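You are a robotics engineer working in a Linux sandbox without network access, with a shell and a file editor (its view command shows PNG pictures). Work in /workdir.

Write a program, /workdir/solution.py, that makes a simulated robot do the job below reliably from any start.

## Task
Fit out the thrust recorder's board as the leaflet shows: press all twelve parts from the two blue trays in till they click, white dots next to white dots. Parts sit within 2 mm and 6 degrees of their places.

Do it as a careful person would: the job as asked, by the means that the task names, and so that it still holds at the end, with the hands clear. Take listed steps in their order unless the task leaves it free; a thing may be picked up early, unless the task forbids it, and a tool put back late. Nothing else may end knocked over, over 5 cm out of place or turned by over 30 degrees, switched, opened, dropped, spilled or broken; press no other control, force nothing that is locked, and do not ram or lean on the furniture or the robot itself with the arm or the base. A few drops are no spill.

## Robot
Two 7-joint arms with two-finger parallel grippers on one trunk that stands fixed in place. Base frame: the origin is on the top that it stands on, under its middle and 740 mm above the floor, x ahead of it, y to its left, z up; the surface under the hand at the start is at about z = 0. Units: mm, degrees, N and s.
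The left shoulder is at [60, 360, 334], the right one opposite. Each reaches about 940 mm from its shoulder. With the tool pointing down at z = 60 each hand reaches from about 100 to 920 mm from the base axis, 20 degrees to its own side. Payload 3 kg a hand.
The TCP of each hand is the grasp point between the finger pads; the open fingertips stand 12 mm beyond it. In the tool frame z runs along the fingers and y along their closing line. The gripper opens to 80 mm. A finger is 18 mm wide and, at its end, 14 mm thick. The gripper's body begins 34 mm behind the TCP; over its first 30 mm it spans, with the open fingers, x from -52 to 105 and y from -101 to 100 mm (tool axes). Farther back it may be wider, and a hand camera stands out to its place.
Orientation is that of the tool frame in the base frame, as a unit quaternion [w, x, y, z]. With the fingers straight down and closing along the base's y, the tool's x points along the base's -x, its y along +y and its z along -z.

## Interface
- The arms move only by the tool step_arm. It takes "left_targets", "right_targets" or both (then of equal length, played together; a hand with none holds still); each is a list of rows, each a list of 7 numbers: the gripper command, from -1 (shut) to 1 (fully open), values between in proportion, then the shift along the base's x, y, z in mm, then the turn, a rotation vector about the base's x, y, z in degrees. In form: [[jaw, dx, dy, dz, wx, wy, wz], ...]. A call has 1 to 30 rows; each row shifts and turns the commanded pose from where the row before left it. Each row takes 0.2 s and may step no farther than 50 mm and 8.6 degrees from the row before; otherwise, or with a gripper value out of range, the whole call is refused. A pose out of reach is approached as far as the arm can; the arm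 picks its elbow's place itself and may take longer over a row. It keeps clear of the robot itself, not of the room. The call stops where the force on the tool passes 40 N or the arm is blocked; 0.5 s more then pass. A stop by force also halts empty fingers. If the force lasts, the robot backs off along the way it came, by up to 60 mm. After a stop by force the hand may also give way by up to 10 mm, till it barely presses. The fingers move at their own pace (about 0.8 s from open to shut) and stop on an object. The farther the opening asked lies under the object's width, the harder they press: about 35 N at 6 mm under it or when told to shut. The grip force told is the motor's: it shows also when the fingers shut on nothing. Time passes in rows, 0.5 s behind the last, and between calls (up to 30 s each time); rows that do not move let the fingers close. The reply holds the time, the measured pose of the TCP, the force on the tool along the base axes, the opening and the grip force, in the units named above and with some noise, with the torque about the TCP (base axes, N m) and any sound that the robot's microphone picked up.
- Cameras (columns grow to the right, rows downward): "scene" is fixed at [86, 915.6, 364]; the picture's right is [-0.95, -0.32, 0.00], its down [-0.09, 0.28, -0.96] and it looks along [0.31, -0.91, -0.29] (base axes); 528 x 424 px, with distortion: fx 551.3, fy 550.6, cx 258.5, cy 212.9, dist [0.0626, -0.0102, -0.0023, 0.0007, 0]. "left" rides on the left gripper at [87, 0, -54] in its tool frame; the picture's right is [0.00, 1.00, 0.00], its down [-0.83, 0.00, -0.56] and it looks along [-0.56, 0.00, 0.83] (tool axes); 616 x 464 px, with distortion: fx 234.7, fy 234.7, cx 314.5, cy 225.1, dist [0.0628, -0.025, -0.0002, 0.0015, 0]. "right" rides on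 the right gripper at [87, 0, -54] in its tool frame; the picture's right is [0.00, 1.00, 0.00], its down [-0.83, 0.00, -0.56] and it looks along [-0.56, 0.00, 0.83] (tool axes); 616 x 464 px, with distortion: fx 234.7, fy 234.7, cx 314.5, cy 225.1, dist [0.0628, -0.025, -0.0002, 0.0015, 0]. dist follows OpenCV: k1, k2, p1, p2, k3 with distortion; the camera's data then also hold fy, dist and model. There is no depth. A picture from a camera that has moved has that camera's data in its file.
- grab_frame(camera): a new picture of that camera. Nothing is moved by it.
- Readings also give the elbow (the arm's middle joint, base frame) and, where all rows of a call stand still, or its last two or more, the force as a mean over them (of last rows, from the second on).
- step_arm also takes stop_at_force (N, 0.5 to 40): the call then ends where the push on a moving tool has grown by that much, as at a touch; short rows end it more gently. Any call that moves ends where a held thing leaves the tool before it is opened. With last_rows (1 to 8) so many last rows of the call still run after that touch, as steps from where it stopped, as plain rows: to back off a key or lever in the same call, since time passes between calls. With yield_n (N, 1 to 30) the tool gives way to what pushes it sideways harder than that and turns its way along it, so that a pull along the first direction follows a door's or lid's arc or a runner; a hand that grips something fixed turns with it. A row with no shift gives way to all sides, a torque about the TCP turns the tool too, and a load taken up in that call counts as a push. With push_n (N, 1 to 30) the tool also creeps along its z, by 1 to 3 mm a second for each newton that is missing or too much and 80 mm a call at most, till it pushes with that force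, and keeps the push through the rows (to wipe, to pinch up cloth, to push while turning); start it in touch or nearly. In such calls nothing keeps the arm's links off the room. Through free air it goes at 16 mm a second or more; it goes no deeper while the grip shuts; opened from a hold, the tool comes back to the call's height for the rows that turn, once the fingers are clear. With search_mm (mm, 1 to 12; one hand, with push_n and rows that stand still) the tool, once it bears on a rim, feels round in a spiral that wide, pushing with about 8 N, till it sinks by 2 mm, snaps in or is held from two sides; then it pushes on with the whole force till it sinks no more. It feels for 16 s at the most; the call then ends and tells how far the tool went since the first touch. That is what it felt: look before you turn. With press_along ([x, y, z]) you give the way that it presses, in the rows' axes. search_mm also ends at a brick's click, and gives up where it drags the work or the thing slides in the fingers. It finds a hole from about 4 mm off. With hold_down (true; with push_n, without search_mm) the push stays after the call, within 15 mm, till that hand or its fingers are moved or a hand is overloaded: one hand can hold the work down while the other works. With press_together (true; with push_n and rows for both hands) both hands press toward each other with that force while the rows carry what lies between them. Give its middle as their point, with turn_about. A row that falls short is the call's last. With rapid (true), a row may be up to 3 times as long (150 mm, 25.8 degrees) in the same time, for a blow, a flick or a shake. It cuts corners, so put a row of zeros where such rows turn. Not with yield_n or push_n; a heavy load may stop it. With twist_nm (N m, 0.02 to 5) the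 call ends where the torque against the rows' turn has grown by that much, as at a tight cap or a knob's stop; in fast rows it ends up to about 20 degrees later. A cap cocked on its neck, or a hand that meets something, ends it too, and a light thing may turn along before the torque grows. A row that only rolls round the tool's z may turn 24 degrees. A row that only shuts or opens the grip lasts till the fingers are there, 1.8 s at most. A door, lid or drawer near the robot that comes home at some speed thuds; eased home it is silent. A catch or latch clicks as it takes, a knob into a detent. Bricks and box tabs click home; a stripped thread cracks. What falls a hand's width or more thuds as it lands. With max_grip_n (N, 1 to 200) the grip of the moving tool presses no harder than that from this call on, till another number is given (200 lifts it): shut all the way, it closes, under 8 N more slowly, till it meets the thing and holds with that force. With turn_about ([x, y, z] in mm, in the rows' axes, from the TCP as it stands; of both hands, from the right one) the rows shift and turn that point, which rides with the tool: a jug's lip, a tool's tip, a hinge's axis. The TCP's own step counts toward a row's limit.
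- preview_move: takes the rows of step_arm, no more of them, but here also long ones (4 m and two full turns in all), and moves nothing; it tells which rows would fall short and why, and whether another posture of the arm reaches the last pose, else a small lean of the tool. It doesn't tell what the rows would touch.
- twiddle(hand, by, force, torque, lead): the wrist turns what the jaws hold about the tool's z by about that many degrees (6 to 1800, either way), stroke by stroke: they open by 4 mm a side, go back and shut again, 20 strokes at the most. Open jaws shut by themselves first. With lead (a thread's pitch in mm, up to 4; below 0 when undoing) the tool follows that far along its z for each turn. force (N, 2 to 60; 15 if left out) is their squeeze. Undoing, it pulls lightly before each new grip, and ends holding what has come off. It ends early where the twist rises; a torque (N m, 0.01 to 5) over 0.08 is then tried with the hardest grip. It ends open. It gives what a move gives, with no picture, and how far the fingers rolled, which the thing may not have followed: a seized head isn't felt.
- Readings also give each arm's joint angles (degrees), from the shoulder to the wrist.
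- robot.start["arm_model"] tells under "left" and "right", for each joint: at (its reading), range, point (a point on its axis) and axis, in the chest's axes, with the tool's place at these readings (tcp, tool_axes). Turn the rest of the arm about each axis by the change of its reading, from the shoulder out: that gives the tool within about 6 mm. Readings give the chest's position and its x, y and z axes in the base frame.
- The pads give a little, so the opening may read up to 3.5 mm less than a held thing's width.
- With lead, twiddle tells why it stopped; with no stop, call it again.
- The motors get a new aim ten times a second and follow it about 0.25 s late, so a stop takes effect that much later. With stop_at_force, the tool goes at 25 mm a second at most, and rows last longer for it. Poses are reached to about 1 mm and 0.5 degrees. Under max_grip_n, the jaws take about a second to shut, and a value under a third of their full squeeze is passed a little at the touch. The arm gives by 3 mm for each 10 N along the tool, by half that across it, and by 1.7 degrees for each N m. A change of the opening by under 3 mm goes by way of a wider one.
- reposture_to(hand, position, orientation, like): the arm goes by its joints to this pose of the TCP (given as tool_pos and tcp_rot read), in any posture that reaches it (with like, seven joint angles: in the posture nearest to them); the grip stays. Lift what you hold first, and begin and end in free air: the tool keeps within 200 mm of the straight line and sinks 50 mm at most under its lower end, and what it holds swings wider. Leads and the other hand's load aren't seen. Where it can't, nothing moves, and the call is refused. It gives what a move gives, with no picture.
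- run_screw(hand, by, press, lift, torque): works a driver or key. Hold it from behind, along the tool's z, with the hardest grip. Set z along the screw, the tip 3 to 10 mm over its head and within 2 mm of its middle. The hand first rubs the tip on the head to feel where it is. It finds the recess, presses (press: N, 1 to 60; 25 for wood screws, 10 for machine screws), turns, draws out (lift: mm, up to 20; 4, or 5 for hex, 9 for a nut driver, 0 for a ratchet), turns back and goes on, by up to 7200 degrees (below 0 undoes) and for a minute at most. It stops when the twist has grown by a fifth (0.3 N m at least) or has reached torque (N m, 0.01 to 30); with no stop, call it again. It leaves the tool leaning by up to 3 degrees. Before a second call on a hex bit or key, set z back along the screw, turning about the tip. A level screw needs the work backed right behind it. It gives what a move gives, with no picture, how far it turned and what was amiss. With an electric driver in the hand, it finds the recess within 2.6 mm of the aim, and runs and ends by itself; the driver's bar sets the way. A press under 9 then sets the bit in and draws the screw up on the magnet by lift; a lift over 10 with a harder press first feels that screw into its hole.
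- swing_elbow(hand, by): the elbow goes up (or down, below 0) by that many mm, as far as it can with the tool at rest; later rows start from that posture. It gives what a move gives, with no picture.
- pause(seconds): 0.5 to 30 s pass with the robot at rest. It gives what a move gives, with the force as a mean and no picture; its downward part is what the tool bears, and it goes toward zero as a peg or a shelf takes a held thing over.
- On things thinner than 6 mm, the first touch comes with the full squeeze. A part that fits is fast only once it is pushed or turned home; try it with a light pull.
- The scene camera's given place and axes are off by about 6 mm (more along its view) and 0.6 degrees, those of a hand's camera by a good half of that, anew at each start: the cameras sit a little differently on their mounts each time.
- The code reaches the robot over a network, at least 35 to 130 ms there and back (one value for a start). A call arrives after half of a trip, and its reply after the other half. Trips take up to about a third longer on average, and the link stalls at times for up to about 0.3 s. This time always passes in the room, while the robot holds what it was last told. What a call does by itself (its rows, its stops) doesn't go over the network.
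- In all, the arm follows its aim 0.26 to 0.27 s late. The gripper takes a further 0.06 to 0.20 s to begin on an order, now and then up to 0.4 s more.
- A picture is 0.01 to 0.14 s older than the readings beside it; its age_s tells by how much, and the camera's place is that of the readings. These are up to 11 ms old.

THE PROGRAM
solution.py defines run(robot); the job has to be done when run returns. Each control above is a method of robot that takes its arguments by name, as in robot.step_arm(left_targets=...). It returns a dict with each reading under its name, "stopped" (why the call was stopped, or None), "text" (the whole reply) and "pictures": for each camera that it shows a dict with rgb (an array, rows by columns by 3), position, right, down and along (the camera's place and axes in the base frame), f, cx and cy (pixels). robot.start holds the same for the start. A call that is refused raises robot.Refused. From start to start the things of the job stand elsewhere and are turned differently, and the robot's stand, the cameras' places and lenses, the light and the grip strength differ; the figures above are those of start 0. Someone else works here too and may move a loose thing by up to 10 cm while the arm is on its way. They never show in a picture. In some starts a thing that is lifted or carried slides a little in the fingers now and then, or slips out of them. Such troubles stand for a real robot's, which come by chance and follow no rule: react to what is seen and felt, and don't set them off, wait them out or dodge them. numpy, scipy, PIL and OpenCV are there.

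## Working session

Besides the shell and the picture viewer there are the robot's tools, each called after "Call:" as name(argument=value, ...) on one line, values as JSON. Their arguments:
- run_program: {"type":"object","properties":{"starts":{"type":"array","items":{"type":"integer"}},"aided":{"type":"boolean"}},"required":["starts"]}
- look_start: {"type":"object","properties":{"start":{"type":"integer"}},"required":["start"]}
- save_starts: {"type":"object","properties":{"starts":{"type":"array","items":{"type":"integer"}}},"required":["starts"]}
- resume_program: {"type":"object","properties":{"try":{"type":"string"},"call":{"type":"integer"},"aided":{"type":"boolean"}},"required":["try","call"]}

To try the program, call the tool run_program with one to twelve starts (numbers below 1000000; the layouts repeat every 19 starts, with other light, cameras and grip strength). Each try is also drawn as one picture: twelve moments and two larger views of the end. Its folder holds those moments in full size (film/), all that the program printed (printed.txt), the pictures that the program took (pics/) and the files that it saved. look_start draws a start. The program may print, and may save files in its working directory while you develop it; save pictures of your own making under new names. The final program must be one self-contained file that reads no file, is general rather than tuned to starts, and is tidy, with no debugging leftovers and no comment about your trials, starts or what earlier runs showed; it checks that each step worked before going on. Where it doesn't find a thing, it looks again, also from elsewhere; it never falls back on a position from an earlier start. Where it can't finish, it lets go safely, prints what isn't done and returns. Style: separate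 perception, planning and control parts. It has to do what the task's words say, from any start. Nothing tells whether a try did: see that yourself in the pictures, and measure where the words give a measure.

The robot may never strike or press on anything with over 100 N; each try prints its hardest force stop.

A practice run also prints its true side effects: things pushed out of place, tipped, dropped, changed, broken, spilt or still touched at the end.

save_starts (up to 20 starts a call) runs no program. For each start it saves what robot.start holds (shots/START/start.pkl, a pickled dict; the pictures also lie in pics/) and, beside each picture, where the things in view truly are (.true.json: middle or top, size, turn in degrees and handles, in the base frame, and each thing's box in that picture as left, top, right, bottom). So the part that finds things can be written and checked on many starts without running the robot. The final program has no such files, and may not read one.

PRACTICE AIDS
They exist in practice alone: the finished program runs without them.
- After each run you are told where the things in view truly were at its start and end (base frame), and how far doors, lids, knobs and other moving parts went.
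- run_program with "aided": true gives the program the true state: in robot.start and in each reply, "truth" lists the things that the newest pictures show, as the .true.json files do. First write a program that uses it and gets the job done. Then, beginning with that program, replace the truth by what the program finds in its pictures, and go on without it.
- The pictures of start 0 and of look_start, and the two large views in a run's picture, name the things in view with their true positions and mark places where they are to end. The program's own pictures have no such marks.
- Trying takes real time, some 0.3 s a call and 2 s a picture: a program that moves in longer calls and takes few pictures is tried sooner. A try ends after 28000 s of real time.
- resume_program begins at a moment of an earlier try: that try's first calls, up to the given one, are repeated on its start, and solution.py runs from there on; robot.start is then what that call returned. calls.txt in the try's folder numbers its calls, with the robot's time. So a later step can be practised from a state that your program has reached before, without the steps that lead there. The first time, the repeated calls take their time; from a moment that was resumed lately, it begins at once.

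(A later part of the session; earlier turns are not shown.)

```bash
cd /workdir; ls; wc -l src/*; cat dev/z_log.py; cat dev/mk.sh
```

```text
__pycache__
dev
pics
runs
shots
solution.py
src
src015
src017
src019
src020
start0
    92 src/a_head.py
    86 src/b_shape.py
   172 src/c_things.py
   226 src/d_view.py
   157 src/e_board.py
   238 src/f_parts.py
   138 src/g_survey.py
    77 src/l_links.py
   371 src/m_room.py
    78 src/n_sight.py
   122 src/o_holds.py
   157 src/p_plans.py
   293 src/r_arm.py
   203 src/s_scout.py
   292 src/t_job.py
  2702 total


# ---- development only ----
import pickle, time, traceback, os, sys
np.set_printoptions(precision=2,suppress=True,linewidth=200)
REPLAY=globals().get('REPLAY')
LOG=sys.stdout if REPLAY else open('log.txt','w')
class Spy:
    def __init__(s,robot):
        s.r=robot; s.start=robot.start; s.Refused=robot.Refused; s.n=0; s.truth=[]; s.rec=None if REPLAY else open('rec.pkl','wb'); s.t=0; s.note('start',{},robot.start)
    def note(s,name,k,r):
        if isinstance(r,dict):
            s.truth=r.get('truth') or s.truth; s.t=r.get('t',s.t)
            r={**r,'pictures':{c:{**p,'rgb':cv2.imencode('.png',p['rgb'])[1]} for c,p in r.get('pictures',{}).items() if name in('start','grab_frame')}} if s.rec else r
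        if s.rec: pickle.dump((name,k,r),s.rec); s.rec.flush()
    def __getattr__(s,n):
        def f(**k):
            s.n+=1
            try: r=getattr(s.r,n)(**k)
            except s.Refused as e: s.note(n,k,str(e)); log('   REFUSED',n,str(e)[:150]); raise
            s.note(n,k,r)
            if n=='preview_move':
                if 'every row' not in r['text']: log('   pv',r['text'].split()[0],r['text'].split('(row')[-1].replace('(1 is at the shoulder)','').replace(' reaches the last pose','').split('; it does')[0][:110])
            else:
                if r.get('stopped'): log('   stop',str(r['stopped']).replace('the force on the tool changed by as much as was asked','TOUCH').split('; the commanded')[0][11:170])
                for l in r['text'].split('\n'):
                    if l.startswith('heard'): log('  ',l)
            return r
        return f
def log(*a): print('%4d'%SPY.n,*a,file=LOG,flush=True)
def P(p): return '%s y%.0f t%.0f'%(p.p.round(1),yaw_of(p),angle_between(-p.R[:,2],Z))
def truth_near(kind,pose,R=np.eye(3)):
    c=pose(kind.shape.middle); T=[t for t in SPY.truth if t['name'].split()[-1] in kind.name or t['name'].split()[1] in kind.name]
    T=[t for t in T if norm(c-t['centre'])<25]
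    if not T: return ''
    t=min(T,key=lambda t:norm(c-t['centre'])); return 'TRUE d%s dyaw %.0f tilt %s'%(((c-t['centre'])@R).round(1),wrap(heading(pose.R[:,0])-t['yaw']),t['tilt'])
def after(owner,name,tell,before=None):
    old=owner[name] if isinstance(owner,dict) else getattr(owner,name)
    def new(*a,**k):
        t=time.process_time(); b=before(*a,**k) if before else None
        try: r=old(*a,**k)
        except Setback as e:
            if not hasattr(e,'told'): e.told=1; log('!!! SETBACK in',name,e)
            raise
        try: s=tell(r,b,*a,**k) if tell else None
        except Exception as e: s='LOGFAIL %r'%e
        t=time.process_time()-t
        if s: log(name,s,'(%.0fs)'%t if t>4 else '')
        return r
    if isinstance(owner,dict): owner[name]=new
    else: setattr(owner,name,new)
G=globals()
after(G,'search_board',lambda r,b,*a:'%.2f %s %.0f'%(r[0],r[1].p.round(),heading(r[1].R[:,0])))
after(G,'calibrate',lambda r,b,v,*a:'%d views %s %s board %s %.1f misfit %.2f'%(len(v),r[0].p,rotvec(r[0].R),r[1].p,heading(r[1].R[:,0]),r[2]))
after(G,'recognise',lambda r,b,k,v,pl,*a:'%dv '%len(v)+('None %s %s'%(k[0].name,pl.round()) if r is None else '%s %s y%.0f up%s low%.1f s%.1f m%.2f %s'%(r.kind.name,r.pose(r.kind.shape.middle).round(1),heading(r.pose.R[:,0]),r.pose.R[2].round(1),lowest(r.kind,r.pose),r.strength,r.margin,truth_near(r.kind,r.pose))))
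after(G,'refit',lambda r,b,k,v,p,*a:'%dv %s s%.1f %s'%(len(v),p.twist_to(r[0])[[0,1,2,5]].round(1),r[1],truth_near(k,r[0])))
after(G,'fit_grip',lambda r,b,v,k,g,*x:'%s marks %s %s'%(g.twist_to(r).round(1),[round(sum(c.marks(k,v.tool@r@Pose(R=rot(Z*t))) for c in gather([v],(v.tool@r)(k.shape.middle),k.radius+3,()))) for t in(0,180)],truth_near(k,v.tool@r,v.tool.R)))
after(G,'fit_offered',lambda r,b,k,o,v,p:'%s facing %.0f dot %.0f %s'%(p.twist_to(r[0]).round(1),heading(r[1].R[:,0]),r[2],truth_near(k,r[0])))
_tb=track_board
def track_board(*a):
    r=_tb(*a); G['LIKE']=r[0]; return r
after(Scout,'follow_board',lambda r,b,s,*a:'%s %.2f %s'%(r,LIKE,b.twist_to(s.scene.board)[[0,1,2,5]].round(1)),lambda s,*a:s.scene.board)
after(Scene,'note_all',lambda r,b,s,o:'leaflet %s trays %s\n      '%(s.leaflet.p.round(),[t.p[:2].round().tolist() for t in s.trays])+' '.join('%s%s%s'%(p.kind.name[:4],p.place[:2].round().astype(int).tolist(),'' if p.is_likely else '?') for p in s.parts))
after(Fitter,'advance',None,lambda s,k:log('=====',k.label,'t=%.0f cpu=%.0f'%(SPY.t,time.process_time())))
after(Fitter,'pick',None,lambda s,h,p,o:log('pick',h,P(p.pose@o.tool),'in part',o.tool.p.round(1),'open',o.opening,'cost %.1f'%o.cost))
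after(Fitter,'drag',None,lambda s,a,p,t,sh:log('drag',a.name,P(p.pose@t),sh))
after(Fitter,'hand_over',None,lambda s,a,b,t,m:log('hand_over',m.p,P(m@t.tool)))
after(Fitter,'put_down',lambda r,b,s,a:str(s.scene.parts[0].place.round()))
after(Fitter,'make_safe',lambda *a:'done')
after(Scout,'feel_table_height',lambda r,b,s,a:'%.2f'%r)
after(Fitter,'push_home',lambda r,*a:str(r))
after(Arm,'is_held_down',lambda r,b,a:'%s %s'%(r,a.force))
after(Scout,'sees_seated',lambda r,*a:'' if r else 'NO')
after(Hands,'try_travel',lambda r,b,s,a,g,*x,**k:'' if r else 'NO %s %s'%(a.name,P(g)))
after(Arm,'swing',lambda r,b,a,q,*x:'%s off %s'%(q.round(),(a.posture-q).round()) if r and abs(a.posture-q).max()>12 else '')
after(Arm,'ease_in',lambda r,b,a,p,*x:'short %.1f off %s F %s'%(r,((a.pose.p-p.p)@p.R).round(1),a.force))
after(Arm,'grip',lambda r,b,a,k,p,h:'w %.1f/%.1f F %s'%(a.width,h.width,a.force))
STEPS=[]
after(Arm,'step',lambda r,b,a,*x:STEPS.append((a.pose.p,a.force)))
after(Arm,'press',lambda r,b,a,g,*x:'%s h%.1f %s '%(*r,P(g))+' '.join('%.1f/%.0f'%(p[2]-g.p[2],f[2]) for p,f in STEPS)+' side %s F %s'%(((STEPS[-2][0]-g.p)@g.R)[:2].round(1),(STEPS[-2][1]@g.R)[:2].round()),lambda *a:STEPS.clear())
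for _n in('find','get_bearings','survey','confirm'): after(Scout,_n,None)
for _n in('take_stock','seat','check_seated'): after(Fitter,_n,None)
after(Fitter,'inspect',lambda *a:'done',lambda s:log('===== INSPECT'))
Fitter.MOST_STEPS=10
_run=run
def run(robot):
    global SPY
    SPY=Spy(robot)
    try: _run(SPY)
    except Exception: log(traceback.format_exc()); raise
    log('END t=%.0f cpu=%.0f'%(SPY.t,time.process_time()))
#!/bin/bash
# usage: mk.sh [extra files]  -> solution.py
cd /workdir; cat src/[a-y]_*.py "$@" > solution.py; python3 -m py_compile solution.py && wc -l solution.py
```

```bash
cd /workdir/src; cat a_head.py b_shape.py c_things.py
```

```text
"""Fits out the thrust recorder's board: finds the twelve parts, turns them pins-down and presses them in.

The file has four parts: knowledge of the things, perception, planning and control. Units are mm, degrees and N.
"""
import collections
import copy
import functools
import itertools

import cv2
import numpy as np
from scipy.optimize import least_squares
from scipy.spatial.transform import Rotation

# ======================================================================================================================
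# Geometry
# ======================================================================================================================

X, Y, Z = np.eye(3)


def first(pair):
    return pair[0]


def rot(vector):
    """Rotation matrix of a rotation vector in degrees."""
    return cv2.Rodrigues(np.radians(np.asarray(vector, float)))[0]


def rotvec(matrix):
    """Rotation vector, in degrees, of a rotation matrix."""
    return Rotation.from_matrix(matrix).as_rotvec(degrees=True)


def norm(vector):
    return float(np.linalg.norm(vector))


def unit(vector):
    return np.asarray(vector, float) / max(norm(vector), 1e-9)


def angle_between(a, b):
    return float(np.degrees(np.arccos(np.clip(unit(a) @ unit(b), -1, 1))))


def heading(vector):
    """Direction of a vector as seen from above."""
    return float(np.degrees(np.arctan2(vector[1], vector[0])))


def wrap(angle):
    return (angle + 180) % 360 - 180


def skew(v):
    return np.array([[0, -v[2], v[1]], [v[2], 0, -v[0]], [-v[1], v[0], 0.]])


def least_turn(a, b):
    """The smallest rotation that takes direction a to direction b."""
    return rot(unit(np.cross(a, b)) * angle_between(a, b))


class Pose:
    """A rigid placement. `a @ b` chains two of them, `a(points)` maps points."""

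    def __init__(self, p=(0, 0, 0), R=np.eye(3)):
        self.p, self.R = np.array(p, float), np.array(R, float)

    def __matmul__(self, other):
        return Pose(self(other.p), self.R @ other.R)

    def __call__(self, points):
        return np.asarray(points, float) @ self.R.T + self.p

    def inv(self):
        return Pose(-self.p @ self.R, self.R.T)

    def shifted(self, shift):
        return Pose(self.p + shift, self.R)

    def nudged(self, twist):
        """Shifted by twist[:3] and turned about its own origin by twist[3:], both in the outer axes."""
        return Pose(self.p + twist[:3], rot(twist[3:]) @ self.R)

    def twist_to(self, other):
        return np.r_[other.p - self.p, rotvec(other.R @ self.R.T)]

    def at_height(self, z):
        return Pose([self.p[0], self.p[1], z], self.R)


# ======================================================================================================================
# The things: shapes of the parts, the board and the hands
# ======================================================================================================================

class Solid:
    """A convex piece of a shape. Each face is (corners, normal, shade); faces of one shade share their colour."""

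    def __init__(self, material, faces):
        self.faces = [(np.array(c, float), np.array(n, float), (material, shade)) for c, n, shade in faces]
        corners = np.vstack([face[0] for face in self.faces])
        self.low, self.high = corners.min(0), corners.max(0)

    def mark(self, material, corners, normal):
        """Paints a flat patch on one of the faces."""
        self.faces.append((np.array(corners, float), np.array(normal, float), (material, 'mark')))
        return self

    def shifted(self, shift):
        moved = copy.copy(self)
        moved.faces = [(corners + shift, normal, shade) for corners, normal, shade in self.faces]
        moved.low, moved.high = self.low + shift, self.high + shift
        return moved


def rectangle(centre, a, b):
    return [np.add(centre, i * np.asarray(a) + j * np.asarray(b)) for i, j in ((-1, -1), (1, -1), (1, 1), (-1, 1))]


def circle(x, y, z, radius, count=12):
    turn = np.arange(count) * 2 * np.pi / count
    radius *= 1 + 3.3 / count ** 2
    return np.c_[x + radius * np.cos(turn), y + radius * np.sin(turn), np.full(count, float(z))]


def block(material, x, y, length, width, z0, z1, plain=False):
    centre, half = np.array([x, y, (z0 + z1) / 2]), np.diag([length, width, z1 - z0]) / 2
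    return Solid(material, [(rectangle(centre + sign * half[k], half[k - 1], half[k - 2]), sign * np.eye(3)[k],
                             '' if plain else '-+'[sign > 0] + 'xyz'[k]) for k in range(3) for sign in (-1, 1)])


def drum(material, x, y, radius, z0, z1, count=16):
    low, high = circle(x, y, z0, radius, count), circle(x, y, z1, radius, count)
    faces = [([low[k - 1], low[k], high[k], high[k - 1]], unit(low[k - 1] + low[k] - 2 * low.mean(0)), f'side{k // 2}')
             for k in range(count)]
    return Solid(material, faces + [(low, -Z, '-z'), (high, Z, '+z')])


class Shape:
    """A set of solids that can be drawn as a picture of shade numbers."""

    def __init__(self, solids):
        self.solids = solids
        faces = [(k, *face) for k, solid in enumerate(solids) for face in solid.faces]
        self.shades = sorted({face[3] for face in faces})
        self.materials = [shade[0] for shade in self.shades]
        self.corners = np.vstack([face[1] for face in faces])
        ends = np.cumsum([len(face[1]) for face in faces])
        self.spans = list(zip(np.r_[0, ends[:-1]], ends))
        self.solid_of = np.array([face[0] for face in faces])
        self.normals = np.array([face[2] for face in faces])
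        self.offsets = np.array([face[1][0] @ face[2] for face in faces])
        self.shade_of = [self.shades.index(face[3]) + 1 for face in faces]
        self.low = np.array([solid.low for solid in solids])
        self.high = np.array([solid.high for solid in solids])
        self.bounds = np.array([self.low.min(0), self.high.max(0)])
        self.box = np.array(list(itertools.product(*self.bounds.T)))
        self.middle = self.bounds.mean(0)

    def faces_toward(self, eye):
        """The faces that an eye at this place sees from the front, the farthest first."""
        level = np.maximum(abs(self.low[:, 2] - eye[2]), abs(self.high[:, 2] - eye[2]))
        gap = np.linalg.norm(np.maximum(0, np.maximum(self.low - eye, eye - self.high))[:, :2], axis=1)
        rank = np.argsort(np.lexsort((-gap, -level.round(1))))
        front = np.flatnonzero(self.normals @ eye > self.offsets)
        return front[np.argsort(rank[self.solid_of[front]], kind='stable')]

    def draw(self, pixels, eye, size, fine=1):
        """Shade numbers (0 for nothing) on a canvas `fine` times as fine as the pixels that the corners fall on."""
        canvas = np.zeros((size[0] * fine, size[1] * fine), np.uint8)
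        points = np.round(((pixels + .5) * fine - .5) * 16).astype(np.int32)
        for face in self.faces_toward(eye):
            start, end = self.spans[face]
            cv2.fillConvexPoly(canvas, points[start:end], self.shade_of[face], cv2.LINE_8, 4)
        return canvas


# A part's frame: z up from the tips of its pins, x along its length, and its white dot toward -x, -y.
# The board's frame: z up from the table, x and y to the right and up as in the leaflet's picture from above.

PIN_LENGTH, BUZZER_DOT = 5., np.array([-3.37, -3.13, 0])
DECK_Z, SOCKET_Z, SHAFT_Z = 18., 24.5, 36.
BOARD_SIZE = np.array([216., 146.])
TRAY_SIZE, TRAY_FLOOR_Z, TRAY_RIM_Z, TRAY_RIM_WIDTH = 220., 4., 14., 4.
FINGER_REACH, FINGER_WIDTH, FINGER_THICKNESS, FULL_OPENING = 12., 18., 14., 80.


class Kind:
    """A kind of part. `body` is the box that the fingers hold, `key` the turn after which it fits again."""

    def __init__(self, name, colour, solids, body, key=360, is_round=False, seat_z=SOCKET_Z - PIN_LENGTH):
        self.name, self.colour, self.shape = name, colour, Shape(solids)
        length, width, z0, z1 = body
        self.body = np.array([[-length / 2, -width / 2, z0], [length / 2, width / 2, z1]])
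        self.key, self.is_round, self.seat_z = key, is_round, seat_z
        self.height = self.shape.bounds[1, 2]
        self.height_in_the_middle = max(solid.high[2] for solid in solids if solid.low[0] < 8 and solid.high[0] > -8)
        self.radius = norm(np.ptp(self.shape.bounds, axis=0)) / 2
        self.is_flat = z1 - z0 < 3

    def spins(self):
        """The turns about its own axis after which the part looks and fits the same."""
        return [rot(Z * turn) for turn in range(0, 360, self.key)]

    def turn_between(self, one, two):
        return min(norm(rotvec(one.R @ spin @ two.R.T)) for spin in self.spins())

    def turn_of_outline(self, one, two):
        """As turn_between, but a round part's turn about its own axis doesn't count."""
        return angle_between(one.R[:, 2], two.R[:, 2]) if self.is_round else self.turn_between(one, two)


def pins(count, pitch, rows):
    return [block('pin', (k - (count - 1) / 2) * pitch, y, .7, .7, 0, PIN_LENGTH, plain=True)
            for k in range(count) for y in rows]


def dotted(solid, x, y, rise=0.):
    return solid.mark('dot', circle(x, y, solid.high[2] + rise, 1.75), Z)


def module(name, colour, length, width, pin_count, fittings):
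    rows = (2.5 - width / 2, width / 2 - 2.5)
    solids = pins(pin_count, 2.54, rows)
    solids += [block('black', 0, y, length - 5, 2.5, PIN_LENGTH, 7.5, plain=True) for y in rows]
    solids += [dotted(block(colour, 0, 0, length - .1, width - .1, 7.5, 9.1), 2.4 - length / 2, 2.3 - width / 2)]
    solids += [block(material, x, 0, a, b, 9.1, 9.1 + rise) for material, x, a, b, rise in fittings]
    return Kind(name, colour, solids, (length, width, 7.5, 9.1))


def buzzer_body():
    return dotted(drum('black', 0, 0, 6.8, 5.3, 14.9), *BUZZER_DOT[:2], .45).mark('metal', circle(0, 0, 15, 1.2), Z)


def plug_body():
    body = dotted(block('green', 0, 0, 20.8, 11.6, 5, 19.8), -8.1, -3.6)
    for x in (np.arange(4) - 1.5) * 5.1:
        body.mark('green', circle(x, 1.4, 19.8, 1.9), Z)
        body.mark('hole', rectangle([x, -5.8, 10.9], 1.55 * X, 2.15 * Z), -Y)
    return body


AMPLIFIER = module('amplifier', 'green', 30, 20, 9, [('black', 0, 10, 5.1, 1.6), ('tan', 10, 3.1, 6, 1.5)])
CURRENT = module('current module', 'red', 26, 18, 8, [('black', 2, 10.4, 8.2, 3.5), ('metal', 10, 3, 8, 1.8)])
CLOCK = module('clock module', 'purple', 24, 22, 7, [('metal', 2, 13.1, 11.9, 3.4)])
DISPLAY = module('display', 'teal', 42, 26, 14, [('glass', 1.6, 33.5, 15.7, 2.3)])
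PROCESSOR = module('processor', 'blue', 44, 19, 15,
                   [('metal', -17.8, 8, 7.6, 3.8), ('black', 2.9, 7, 7, 1.2), ('white', 12.9, 4, 5, 2)])
RELAY = Kind('relay', 'orange', pins(3, 6.2, (-5.4, 5.4)) + [dotted(block('orange', 0, 0, 18.8, 15.4, 5.5, 20.4), -6.4, -4.9)],
             (19, 15.5, 5.5, 20.5))
BUZZER = Kind('buzzer', 'black', pins(2, 6.2, (0,)) + [buzzer_body()], (14, 14, 5, 15), is_round=True)
PLUG = Kind('terminal plug', 'green', pins(4, 5.1, (0,)) + [plug_body()], (21, 12, 5, 20))
FUSE = Kind('fuse', 'yellow', [block('metal', x, 0, 4.7, .8, 0, 5.5, plain=True) for x in (-4.7, 4.7)]
            + [block('yellow', 0, 0, 18.3, 3.6, 5.5, 15.3), block('yellow', 0, 0, 19, 5, 15.3, 17.2)],
            (19, 5, 5.5, 17.2), key=180)
KNOB = Kind('knob', 'metal', [drum('ribs', 0, 0, 8.5, 0, 12.6), drum('cap', 0, 0, 8.1, 12.6, 14.6)],
            (17, 17, 0, 14.6), key=15, is_round=True, seat_z=26.)
KINDS = (AMPLIFIER, CURRENT, FUSE, CLOCK, PROCESSOR, RELAY, BUZZER, DISPLAY, PLUG, KNOB)


class Socket:
    """A place on the board: `shape` is what stands there, `seat` the pose of the part once it is home."""

    def __init__(self, label, kind, x, y, material=None, length=0., rows=(0,), dot=None):
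        self.label, self.kind, self.seat = label, kind, Pose([x, y, kind.seat_z])
        if material is None:
            solids = [block('metal', x, y, 12, 12, DECK_Z, SOCKET_Z), drum('metal', x, y, 3, SOCKET_Z, 34.5, 12)]
        else:
            solids = [block(material, x, y + row, length, 4.85, DECK_Z, SOCKET_Z).mark(
                'gold', rectangle([x, y + row, SOCKET_Z], (length / 2 - 2.4) * X, Y), Z) for row in rows]
        if dot:
            solids.append(Solid('white', [(circle(x - dot[0], y - dot[1], DECK_Z, 1.75), Z, 'mark')]))
        self.shape = Shape(solids)
        self.fitted = Shape([solid for solid in solids if solid.high[2] <= SOCKET_Z]
                            + [solid.shifted(self.seat.p) for solid in kind.shape.solids if solid.high[2] > 5.6])


def double_socket(label, kind, x, y):
    length, width = np.ceil(2 * kind.body[1, :2])
    return Socket(label, kind, x, y, 'black', length - 1.6, (2.5 - width / 2, width / 2 - 2.5),
                  (length / 2 + 3, width / 2 + 1))


SOCKETS = (  # in the order of the leaflet's steps
    double_socket('THRUST', AMPLIFIER, -68, 44),
    double_socket('TORQUE', AMPLIFIER, -22, 44),
    Socket('FUSE', FUSE, 70, 44, 'white', 19),
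    double_socket('CURRENT', CURRENT, 24, 44),
    double_socket('CLOCK', CLOCK, -14, 0),
    double_socket('CPU', PROCESSOR, -66, 0),
    double_socket('RELAY', RELAY, 30, 0),
    Socket('BUZZER', BUZZER, -6, -44, 'black', 11.4, dot=(8, 7)),
    double_socket('DISPLAY', DISPLAY, -60, -44),
    Socket('MOTOR', PLUG, 74, 0, 'green', 20.4, dot=(13.5, 7)),
    Socket('POWER', PLUG, 74, -44, 'green', 20.4, dot=(13.5, 7)),
    Socket('MENU', KNOB, 33, -44),
)
DECK = Shape([block('deck', 0, 0, 208, 138, 16.4, DECK_Z)])
BOARD_BASE = Shape([block('metal', 0, 0, *BOARD_SIZE, 0, DECK_Z)])
TRAY = Shape([block('tray', 0, 0, TRAY_SIZE, TRAY_SIZE, 0, TRAY_FLOOR_Z)]
             + [block('tray', *(axis * sign * (TRAY_SIZE - TRAY_RIM_WIDTH) / 2),
                      *(TRAY_SIZE - axis * (TRAY_SIZE - TRAY_RIM_WIDTH)), TRAY_FLOOR_Z, TRAY_RIM_Z)
                for axis in np.eye(2) for sign in (1, -1)])
TRAY_STANDS = (Shape([block('tray', 60 * sign, 42 * sign, 24, 9, TRAY_FLOOR_Z, 11.5) for sign in (1, -1)]),
               Shape([block('tray', 60 * sign, -42 * sign, 9, 24, TRAY_FLOOR_Z, 11.5) for sign in (1, -1)]))
LEAFLET_WIDTH, LEAFLET_DEPTH, LEAFLET_LEAN = 420., 193., Pose(R=rot(Y * 31))
LEAFLET = Shape([block('white', 90, 0, 180, LEAFLET_WIDTH, 0, 310)])


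def finger_solids(opening):
    """The two fingers in the tool's frame: tip, middle and root."""
    pieces = ((0, FINGER_THICKNESS, FINGER_WIDTH, -9, FINGER_REACH), (6, 21, 20, -22, -9), (8, 28, 22, -36, -22))
    return [block('hand', 0, side * (opening / 2 + (inner + outer) / 2), width, outer - inner, z0, z1)
            for side in (-1, 1) for inner, outer, width, z0, z1 in pieces]


HAND_SOLIDS = [block('hand', 0, 0, 42, 204, -108, -34), block('hand', -36, 0, 32, 36, -84, -37),
               block('hand', 97, 0, 36, 34, -82, -46), block('hand', 52, 0, 60, 12, -102, -70)]
WRIST_SOLIDS = [block('hand', 0, 0, 100, 100, -270, -108)]


class Paint:
    """How a material looks: its usual colour, how much shading changes it, and how much white glare it may add."""

    def __init__(self, colour, shading=.25, glare=.05, tint=.07):
        self.colour = np.array(colour, np.float32)
        spread = shading ** 2 * np.outer(colour, colour) + glare ** 2 + np.diag((tint * self.colour) ** 2 + .015 ** 2)
        self.root = np.linalg.cholesky(np.linalg.inv(spread)).astype(np.float32)

    def likelihood(self, image):
        return np.exp(-.5 * (((image - self.colour) @ self.root) ** 2).sum(-1)) * np.prod(np.diag(self.root)) / 15.75


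WOOD_HUE = np.float32([1.32, 1, .65])
PAINTS = {
    'white': Paint((.9, .88, .85), .2, .02, .05), 'dot': Paint((.9, .88, .85), .25, .02, .05),
    'metal': Paint((.74, .71, .7), .1, .24, .04),
    'cap': Paint((.71, .68, .64), .05, .22, .03), 'ribs': Paint((.33, .28, .23), .3, .05, .2),
    'black': Paint((.22, .21, .2), .05, .08, .07), 'glass': Paint((.16, .16, .17), .05, .12, .03),
    'pin': Paint((.5, .42, .28), .35, .07, .15), 'hole': Paint((.18, .27, .18), .4, .04, .12),
    'gold': Paint((.36, .33, .24), .33, .07, .2), 'tan': Paint((.64, .53, .35), .19, .04, .04),
    'green': Paint((.29, .54, .33), .2, .08, .05), 'red': Paint((.62, .27, .25), .2, .15, .03),
    'blue': Paint((.26, .34, .59), .17, .08, .03), 'purple': Paint((.39, .29, .49), .15, .09, .05),
    'teal': Paint((.27, .5, .49), .23, .13, .03), 'orange': Paint((.84, .44, .24), .24, .1, .03),
    'yellow': Paint((.86, .72, .23), .25, .13, .03), 'deck': Paint((.47, .32, .22), .2, .06, .04),
    'tray': Paint((.52, .64, .73), .2, .07, .02), 'wood': Paint((.62, .47, .31), .2, .05, .02),
}
```

```bash
cd /workdir/src; cat l_links.py m_room.py
```

```text
# ======================================================================================================================
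# Planning: the arm's joints and links
# ======================================================================================================================

class Linkage:
    """An arm's geometry. A posture is a row of seven joint angles; the methods work on many postures at once."""

    LINK_RADIUS = 65.

    def __init__(self, model, chest):
        self.at, self.range = np.array(model['at'], float), np.array(model['range'], float)
        self.points, self.axes = chest(model['point']), np.array([chest.R @ unit(axis) for axis in model['axis']])
        self.tool = chest @ Pose(model['tcp'], np.transpose(model['tool_axes']))

    def frames(self, postures):
        """A point on each joint's axis, those axes, the tool's place and the tool's axes."""
        angles = np.radians(np.reshape(postures, (-1, 7)) - self.at)[..., None, None]
        turn, shift = np.tile(np.eye(3), (len(angles), 1, 1)), np.zeros((len(angles), 3))
        points, axes = [], []
        for angle, point, axis in zip(angles.swapaxes(0, 1), self.points, self.axes):
            points.append(turn @ point + shift)
            axes.append(turn @ axis)
            turn = turn @ (np.eye(3) + np.sin(angle) * skew(axis) + (1 - np.cos(angle)) * skew(axis) @ skew(axis))
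            shift = points[-1] - turn @ point
        return np.stack(points, 1), np.stack(axes, 1), turn @ self.tool.p + shift, turn @ self.tool.R

    def slopes(self, postures):
        """How the tool shifts (in units of 400 mm) and turns with each joint; and the tool's place and axes."""
        points, axes, place, turn = self.frames(postures)
        return np.concatenate([np.cross(axes, place[:, None] - points) / 400, axes], axis=2), place, turn

    def tools(self, postures):
        return [Pose(place, turn) for place, turn in zip(*self.frames(postures)[2:])]

    def balls(self, postures):
        """For each posture, the middles of balls that cover the elbow, the forearm and the wrist."""
        points, axes = (array.swapaxes(0, 1) for array in self.frames(postures)[:2])
        elbow, wrist = points[3], points[5]
        return np.stack([elbow - 45 * axes[3], elbow + 45 * axes[3], (2 * elbow + wrist) / 3, (elbow + 2 * wrist) / 3,
                         wrist - 60 * axes[5], wrist + 60 * axes[5]], axis=1)

    def solve(self, postures, pose, rounds):
        """Brings postures to a pose of the tool by the least motion, as the robot does; and tells which got there."""
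        postures = np.array(postures, float).reshape(-1, 7)
        for _ in range(rounds):
            slopes, place, turn = self.slopes(postures)
            miss = np.c_[(pose.p - place) / 400, Rotation.from_matrix(pose.R @ turn.swapaxes(1, 2)).as_rotvec()]
            step = slopes @ np.linalg.solve(slopes.swapaxes(1, 2) @ slopes + 1e-4 * np.eye(6), miss[..., None])
            postures += np.degrees(step[..., 0] / np.maximum(1, abs(step).max(1) / .45))
        return postures, np.linalg.norm(miss, axis=1) < .01

    def postures_for(self, pose):
        """Postures of all sorts, with the elbow swung out or not, in which the tool is at a pose."""
        ahead = heading(pose.p - 200 * pose.R[:, 2] - self.points[1])
        seeds = np.array([[ahead - swing, lean, swing, 130, roll, 40, 0] for swing in range(-80, 81, 20)
                          for lean in (-30, 35) for roll in (-80, 0, 80)], float)
        turns = self.frames(seeds)[3].swapaxes(1, 2) @ pose.R
        seeds[:, 6] = np.degrees(np.arctan2(turns[:, 1, 0] - turns[:, 0, 1], turns[:, 0, 0] + turns[:, 1, 1]))
        postures, are_there = self.solve(seeds, pose, 12)
        middle = self.range.mean(1)
        postures = middle + wrap(postures - middle)
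        return postures[are_there & (self.play(postures) > 0)]

    def play(self, postures):
        """How far each posture is from the nearest end of a joint's range."""
        return np.minimum(postures - self.range[:, 0], self.range[:, 1] - postures).min(-1)

    def agility(self, postures):
        """How readily the tool moves in its least easy direction: nothing where two joints do the same."""
        return np.linalg.svd(self.slopes(postures)[0], compute_uv=False)[:, -1]

    def awkwardness(self, postures):
        """Nothing for an agile posture with the elbow up, the forearm not rolled and no joint near its end."""
        return ((postures[:, 2] / 55) ** 2 + (postures[:, 4] / 90) ** 2 + np.maximum(0, 16 - self.play(postures)) / 6
                + np.maximum(0, .13 - self.agility(postures)) * 30)


# ======================================================================================================================
# Planning: what stands where
# ======================================================================================================================

class Boxes:
    """A set of boxes, each with its middle, its axes (as columns) and its half sizes."""

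    def __init__(self, middles=(), axes=(), halves=()):
        self.middles, self.halves = np.reshape(middles, (-1, 3)), np.reshape(halves, (-1, 3))
        self.axes = np.reshape(axes, (-1, 3, 3))
        self.extents = np.einsum('nij,nj->ni', abs(self.axes), self.halves)

    @classmethod
    def between(cls, low, high, margin=0.):
        low, high = np.reshape(low, (-1, 3)), np.reshape(high, (-1, 3))
        return cls((low + high) / 2, [np.eye(3)] * len(low), (high - low) / 2 + margin)

    @classmethod
    def round(cls, shape, margin=0.):
        return cls.between(shape.low, shape.high, margin)

    @classmethod
    def column(cls, place, radius, z0, z1, count=3):
        return cls([[*place[:2], (z0 + z1) / 2]] * count, [rot(Z * 180 * step / count) for step in range(count)],
                   [[radius, radius * np.tan(np.pi / 2 / count), (z1 - z0) / 2]] * count)

    @classmethod
    def rod(cls, start, end, radius=2.):
        return cls((start + end) / 2, least_turn(Z, end - start), [radius, radius, norm(end - start) / 2])

    def at(self, *poses):
        """The set at a pose, or a copy of it at each of several."""
        return Boxes([pose(self.middles) for pose in poses], [pose.R @ self.axes for pose in poses],
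                     [self.halves] * len(poses))

    def __add__(self, other):
        return Boxes(*(np.concatenate(pair) for pair in zip((self.middles, self.axes, self.halves),
                                                            (other.middles, other.axes, other.halves))))

    def bottom(self):
        return float((self.middles - self.extents)[:, 2].min())

    def distances(self, points):
        """How far each of the points is from the nearest box."""
        inside = points.reshape(1, -1, 3) @ self.axes - self.middles[:, None] @ self.axes
        return np.linalg.norm(np.maximum(abs(inside) - self.halves[:, None], 0), axis=2).min(0).reshape(points.shape[:-1])

    def gap(self, other, enough=10.):
        """A lower bound of the distance between the two sets, up to `enough`; below zero where they overlap."""
        apart = abs(self.middles[:, None] - other.middles) - self.extents[:, None] - other.extents
        i, j = np.nonzero(apart.max(2) < enough)
        if not len(i):
            return enough
        one, two = self.axes[i].transpose(0, 2, 1), other.axes[j].transpose(0, 2, 1)
        lines = np.concatenate([one, two, np.cross(one[:, :, None], two[:, None]).reshape(-1, 9, 3)], axis=1)
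        lengths = np.linalg.norm(lines, axis=2)
        gaps = (abs(lines @ (self.middles[i] - other.middles[j])[..., None])
                - abs(lines @ self.axes[i]) @ self.halves[i][..., None]
                - abs(lines @ other.axes[j]) @ other.halves[j][..., None])[..., 0]
        return min(enough, float(np.where(lengths > .05, gaps / np.maximum(lengths, .05), -np.inf).max(1).min()))


SHOULDERS = {'left': np.array([60., 360, 334]), 'right': np.array([60., -360, 334])}
ROBOT_BOXES = sum((Boxes.column(shoulder, radius, z0, z1, 8) for shoulder in SHOULDERS.values()  # with the margin that
                   for radius, z0, z1 in ((85, 0, 400), (99, 40, 90))), Boxes.between([-100, -50, 0], [50, 50, 900]))  # it keeps
HAND_BOXES = Boxes.round(Shape(HAND_SOLIDS), 2.) + Boxes.round(Shape(WRIST_SOLIDS), 5.)
FAR_HALF = Boxes.between([545, -2000, 0], [2000, 2000, 300])  # kept clear of till it is known what stands there
CLUTTER_HEIGHT = 80.


@functools.lru_cache(maxsize=None)
def hand_boxes(opening):
    return Boxes.round(Shape(finger_solids(opening))) + HAND_BOXES


def boxes_over(mask, chart, height, band=10):
    """Boxes of one height that cover a mask on a chart."""
    lows, highs = [], []
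    for column in range(0, mask.shape[1], band):
        steps = np.flatnonzero(np.diff(np.r_[0, mask[:, column:column + band].any(1), 0]))
        for start, end in steps.reshape(-1, 2):
            used = column + np.flatnonzero(mask[start:end, column:column + band].any(0))
            lows.append(chart.places([used[0], start]))
            highs.append(chart.places([used[-1], end], height))
    return Boxes.between(lows, highs, 5.)


def standing_bounds(shape):
    """The bounds of what stands up from the deck in a socket's shape."""
    tall = shape.high[:, 2] > DECK_Z
    return shape.low[tall].min(0), shape.high[tall].max(0)


class Part:
    """A loose part: at first only a place and the kinds that it may be, after a close look its kind and pose."""

    def __init__(self, kinds, place, is_likely=True):
        self.kinds, self.place, self.is_likely = kinds, place, is_likely
        self.pose, self.views = None, []

    @property
    def kind(self):
        return self.kinds[0]

    def identify(self, kind, pose, views):
        self.kinds, self.place, self.is_likely = (kind,), pose(kind.shape.middle), True
        self.pose, self.views = pose, views

    def forget(self, shift=0.):
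        self.place, self.pose, self.views = self.place + shift * FLAT[:3], None, []

    def is_piece_of(self, other):
        """Whether this is only a spot on another part that has been looked at closely."""
        if other is self or other.pose is None or (self.pose and self.kind.radius >= other.kind.radius):
            return False
        return Boxes.column(self.place, 1, self.place[2] - 3, self.place[2] + 3).gap(other.boxes()) < 0

    def boxes(self):
        if self.pose is None:
            return Boxes.column(self.place, max(kind.radius for kind in self.kinds) + 2, 0, 26)
        return Boxes.between(*self.kind.shape.bounds, .3).at(self.pose)


class Scene:
    """All that is known about the table."""

    def __init__(self):
        self.board, self.leaflet, self.seated = None, None, []
        self.trays, self.parts = [], []
        self.free_span = np.array([-500., 500])  # between which y there is no wall; at first only what the robot fills
        self.standing, self.small = FAR_HALF, Boxes()

    @property
    def bulky(self):
        right, left = self.free_span
        walls = Boxes.between([[-900, left, 0], [-900, right - 500, 0]], [[900, left + 500, 2000], [900, right, 2000]])
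        return ROBOT_BOXES + walls + self.standing

    def note_room(self, right, left):
        self.free_span = np.array([min(self.free_span[0], right), max(self.free_span[1], left)])

    def note_leaflet(self, overview, margin):
        self.leaflet = overview.find_leaflet()
        self.standing = (Boxes.round(LEAFLET, margin).at(self.leaflet @ LEAFLET_LEAN)
                         + Boxes.between([LEAFLET_DEPTH + 15, -2000, 0], [600, 2000, 2000]).at(self.leaflet))

    def note_all(self, overview):
        """Takes in all that a new survey shows."""
        self.note_leaflet(overview, 4.)
        self.trays = overview.find_trays()
        self.small = Boxes()
        for tray in self.trays:
            stands, pose = overview.find_stands(tray)
            self.small += Boxes.between(TRAY.low[1:], TRAY.high[1:], .3).at(tray) + Boxes.round(stands, .3).at(pose)
        leaflet = grow(overview.covered_by(LEAFLET, self.leaflet @ LEAFLET_LEAN, 10), 2)
        board = grow(overview.footprint(BOARD_BASE, self.board), 2)
        trays = [grow(overview.footprint(TRAY, tray), 5) for tray in self.trays]
        bulk, clutter = overview.find_clutter(np.any([leaflet, grow(board, 5)] + trays, axis=0))
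        self.standing += boxes_over(clutter, overview.chart, CLUTTER_HEIGHT)
        self.note_room(*overview.find_table())
        weight = np.select([leaflet | bulk, grow(clutter, 5), board], [0, .2, .5], 1)
        found = sorted(overview.find_parts(weight, self.known(), self.seated), key=first, reverse=True)
        self.parts = [Part(kinds, place, is_likely) for strength, kinds, place, is_likely in found
                      if strength > (.08 if is_likely else .2) and ROBOT_BOXES.distances(place) > 14]

    def note_part(self, part, finding, views):
        """Takes in a close look at a part. If it seems to lie about on the floor, it most likely does."""
        kind, pose = finding.kind, finding.pose
        height = lowest(kind, pose) - self.floor_at(pose(kind.shape.middle))
        part.identify(kind, pose.shifted(-.7 * height * Z * (height < 2.5)), views)
        self.parts = [one for one in self.parts if not any(one.is_piece_of(other) for other in self.parts)]

    def known(self, without=None):
        """The shapes and poses of the board and of the parts that have been looked at closely, but for one part."""
        seated = [socket for socket in self.seated if socket is not without]
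        return ([(shape, self.board) for shape in [BOARD_BASE, DECK] + board_shapes(seated)]
                + [(part.kind.shape, part.pose) for part in self.parts if part.pose and part is not without])

    def obstacles(self, without=None):
        """All that a hand must keep clear of, but for one part or socket. The table and the trays' floors are left out."""
        boxes = self.bulky + self.small
        if self.board:
            bounds = np.array([BOARD_BASE.bounds] + [standing_bounds(shape) for socket, shape
                                                     in zip(SOCKETS, board_shapes(self.seated)) if socket is not without])
            boxes += Boxes.between(bounds[:, 0], bounds[:, 1]).at(self.board)
        return sum((part.boxes() for part in self.parts if part.is_likely and part is not without), boxes)

    def is_at_seat(self, kind, pose, socket):
        """Whether a part at this pose stands in a socket, be it home or not."""
        seat = self.board @ socket.seat
        return norm((pose.p - seat.p)[:2]) < 2.5 and kind.turn_between(pose, seat) < 8

    def floor_at(self, place):
        """The height of what a part at this place would stand on."""
        def is_over(shape, pose):
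            return bool((abs(pose.inv()(place)[:2]) < shape.bounds[1, :2]).all())

        on_tray = any(is_over(TRAY, tray) for tray in self.trays)
        return self.board.p[2] + (DECK_Z if is_over(BOARD_BASE, self.board) else TRAY_FLOOR_Z if on_tray else 0)


# ======================================================================================================================
# Planning: ways for the hands
# ======================================================================================================================

DOWN = np.diag([-1., 1, -1])
WRIST_MIDDLE, WRIST_RANGE = {'left': -45., 'right': 45.}, 160.
NEAREST_REACH, FARTHEST_REACH = 252., 790.


def side_of(hand):
    return np.sign(SHOULDERS[hand][1])


def other_hand(hand):
    return 'left' if hand == 'right' else 'right'


def hand_turn(yaw, tilt=0., roll=0.):
    """The tool's axes: fingers down, tilted with the camera's side down, rolled with one finger down, and turned."""
    return rot(Z * yaw) @ rot(X * roll) @ rot(-Y * tilt) @ DOWN


def yaw_of(pose):
    return heading(pose.R[:, 1]) - 90


def bearing(hand, point):
    return heading(point - SHOULDERS[hand])


def wrist_turn(hand, pose):
    """How far the wrist is turned from the middle of its range."""
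    return wrap(yaw_of(pose) - bearing(hand, pose.p) - WRIST_MIDDLE[hand])


def radius_of(hand, pose):
    """How far the wrist stands out from the shoulder, as seen from above."""
    return norm((pose.p - 200 * pose.R[:, 2] - SHOULDERS[hand])[:2])


def strain(hand, pose):
    """How awkward a pose is for an arm: nothing in the middle of its reach, infinite beyond it."""
    radius, turn = radius_of(hand, pose), abs(wrist_turn(hand, pose))
    if not NEAREST_REACH < radius < FARTHEST_REACH or turn > WRIST_RANGE or pose.p[0] < 30:
        return np.inf
    return (turn / 130) ** 4 + max(0, 310 - radius) / 30 + max(0, radius - 560) / 100


def easiest_strain(hand, place):
    return min(3., strain(hand, Pose(place, hand_turn(bearing(hand, place) + WRIST_MIDDLE[hand]))))


def straight(start, marks, pace=25., turn=8.):
    """Poses, close together, on the straight ways from mark to mark."""
    poses = []
    for mark in marks:
        twist = start.twist_to(mark)
        count = int(np.ceil(max(norm(twist[:3]) / pace, norm(twist[3:]) / turn, 1)))
        poses += [start.nudged(twist * step / count) for step in range(1, count + 1)]
        start = mark
    return poses


def tops(hand, pose, height):
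    """The poses at a height that a hand may rise to: straight up, back along its fingers, or away from the shoulders."""
    rise = height - pose.p[2]
    if rise < 3:
        return [pose]
    away = pose
    for name, shoulder in SHOULDERS.items():
        out = (away.p - 200 * away.R[:, 2] - shoulder) * FLAT[:3]
        away = away.shifted(unit(out) * max(0, (330 if name == hand else 240) - norm(out)))
    return [top.at_height(height) for top in (pose, pose @ Pose(-rise * Z), away)]


class Navigator:
    """Finds ways for an arm. Near the table its tool glides straight; higher up the arm swings by its joints."""

    HEIGHTS = (110., 200., 330.)  # from where swings start and where they end
    DETOURS = (np.random.default_rng(0).normal(size=(60, 7)) * np.linspace(0, 32, 60)[:, None]
               * [1, 1, .5, 1, .5, 1, .5])

    def __init__(self, hand, linkage, body, obstacles, bulky):
        self.hand, self.linkage, self.body, self.obstacles, self.bulky = hand, linkage, body, obstacles, bulky

    def hand_room(self, poses):
        boxes = self.body.at(*poses)
        return min(boxes.gap(self.obstacles, 21.), boxes.bottom() - 20)

    def link_room(self, postures):
        balls = self.linkage.balls(postures)
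        return np.minimum(self.bulky.distances(balls), balls[..., 2] - 15).min(1) - self.linkage.LINK_RADIUS

    def margins(self, postures):
        """For each posture: the room for its links, the play of its joints and its agility."""
        return np.c_[self.link_room(postures), self.linkage.play(postures), self.linkage.agility(postures)]

    def hand_gets_through(self, start, marks):
        """Whether the hand keeps 8 mm clear on a glide, or else as clear as at its ends."""
        needed = min(8., self.hand_room([start]) - .5, self.hand_room(marks[-1:]) - .5)
        return self.hand_room(straight(start, marks, 15., 4.)) > needed

    def glide(self, postures, start, marks):
        """What those of the postures come to in which the arm can follow its tool from mark to mark."""
        postures = np.reshape(postures, (-1, 7))
        if not len(postures):
            return postures
        needed, are_fine = np.minimum(self.margins(postures) - [3, 1, .01], [0, 1, .06]), True
        for pose in straight(start, marks):
            postures, are_there = self.linkage.solve(postures, pose, 3)
            are_fine &= are_there & (self.margins(postures) > needed).all(1)
        return postures[are_fine]

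    def short_ways(self, posture, start, goal, onward):
        """Glides to a goal that is near, straight or up and over, from which the arm can glide on."""
        twist = start.twist_to(goal)
        if norm(twist[:3]) < 130 and norm(twist[3:]) < 50:
            for marks in ([goal], [pose.at_height(max(pose.p[2], 85)) for pose in (start, goal)] + [goal]):
                if self.hand_gets_through(start, marks) and len(self.glide(posture, start, [*marks, *onward])):
                    yield marks

    def exits(self, posture, start, height):
        """Glides up to a height."""
        for top in tops(self.hand, start, height):
            if top is not start and self.hand_gets_through(start, [top]) and len(self.glide(posture, start, [top])):
                yield [top]

    def entries(self, goal, onward, height):
        """Postures at a height from which the arm can glide down to a goal and on from there; the easiest first."""
        end, *back = [goal, *onward][::-1]
        postures = self.linkage.postures_for(end)
        if len(postures):
            postures = postures[(self.margins(postures) > [4, 2, .07]).all(1)]
            postures = postures[np.argsort(self.linkage.awkwardness(postures))]
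        for top in tops(self.hand, goal, height):
            found = self.glide(postures, end, back + [top]) if self.hand_gets_through(goal, [top]) else ()
            if len(found):
                return unlike(found)
        return []

    def can_swing(self, one, two):
        """Whether all keeps clear as the joints go evenly from one posture to another, and the tool doesn't stray far."""
        postures = np.linspace(one, two, int(abs(two - one).max() / 3) + 3)
        tools = self.linkage.tools(postures)
        places, rooms = np.array([tool.p for tool in tools]), self.link_room(postures)
        strays = np.linalg.norm(places - np.linspace(places[0], places[-1], len(places)), axis=1)
        return (strays.max() < 170 and places[:, 2].min() > places[[0, -1], 2].min() - 30
                and rooms.min() > min(10, rooms[[0, -1]].min() - 2)
                and self.hand_room(tools) > min(20, self.hand_room([tools[0], tools[-1]]) - 1))

    def swings(self, one, two):
        """The postures by which the arm can swing from one posture to another; none if no way is found."""
        if self.can_swing(one, two):
            return [two]
        stops = (one + two) / 2 + self.DETOURS
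        for stop in stops[(self.margins(stops) > [10, 5, .05]).all(1)]:
            if self.hand_room(self.linkage.tools(stop)) > 20 and self.can_swing(one, stop) and self.can_swing(stop, two):
                return [stop, two]
        return []


def unlike(postures):
    """The first few of the postures that differ clearly from each other."""
    kept = []
    for posture in postures:
        if len(kept) < 3 and all(abs(posture - other).max() > 20 for other in kept):
            kept.append(posture)
    return kept
```

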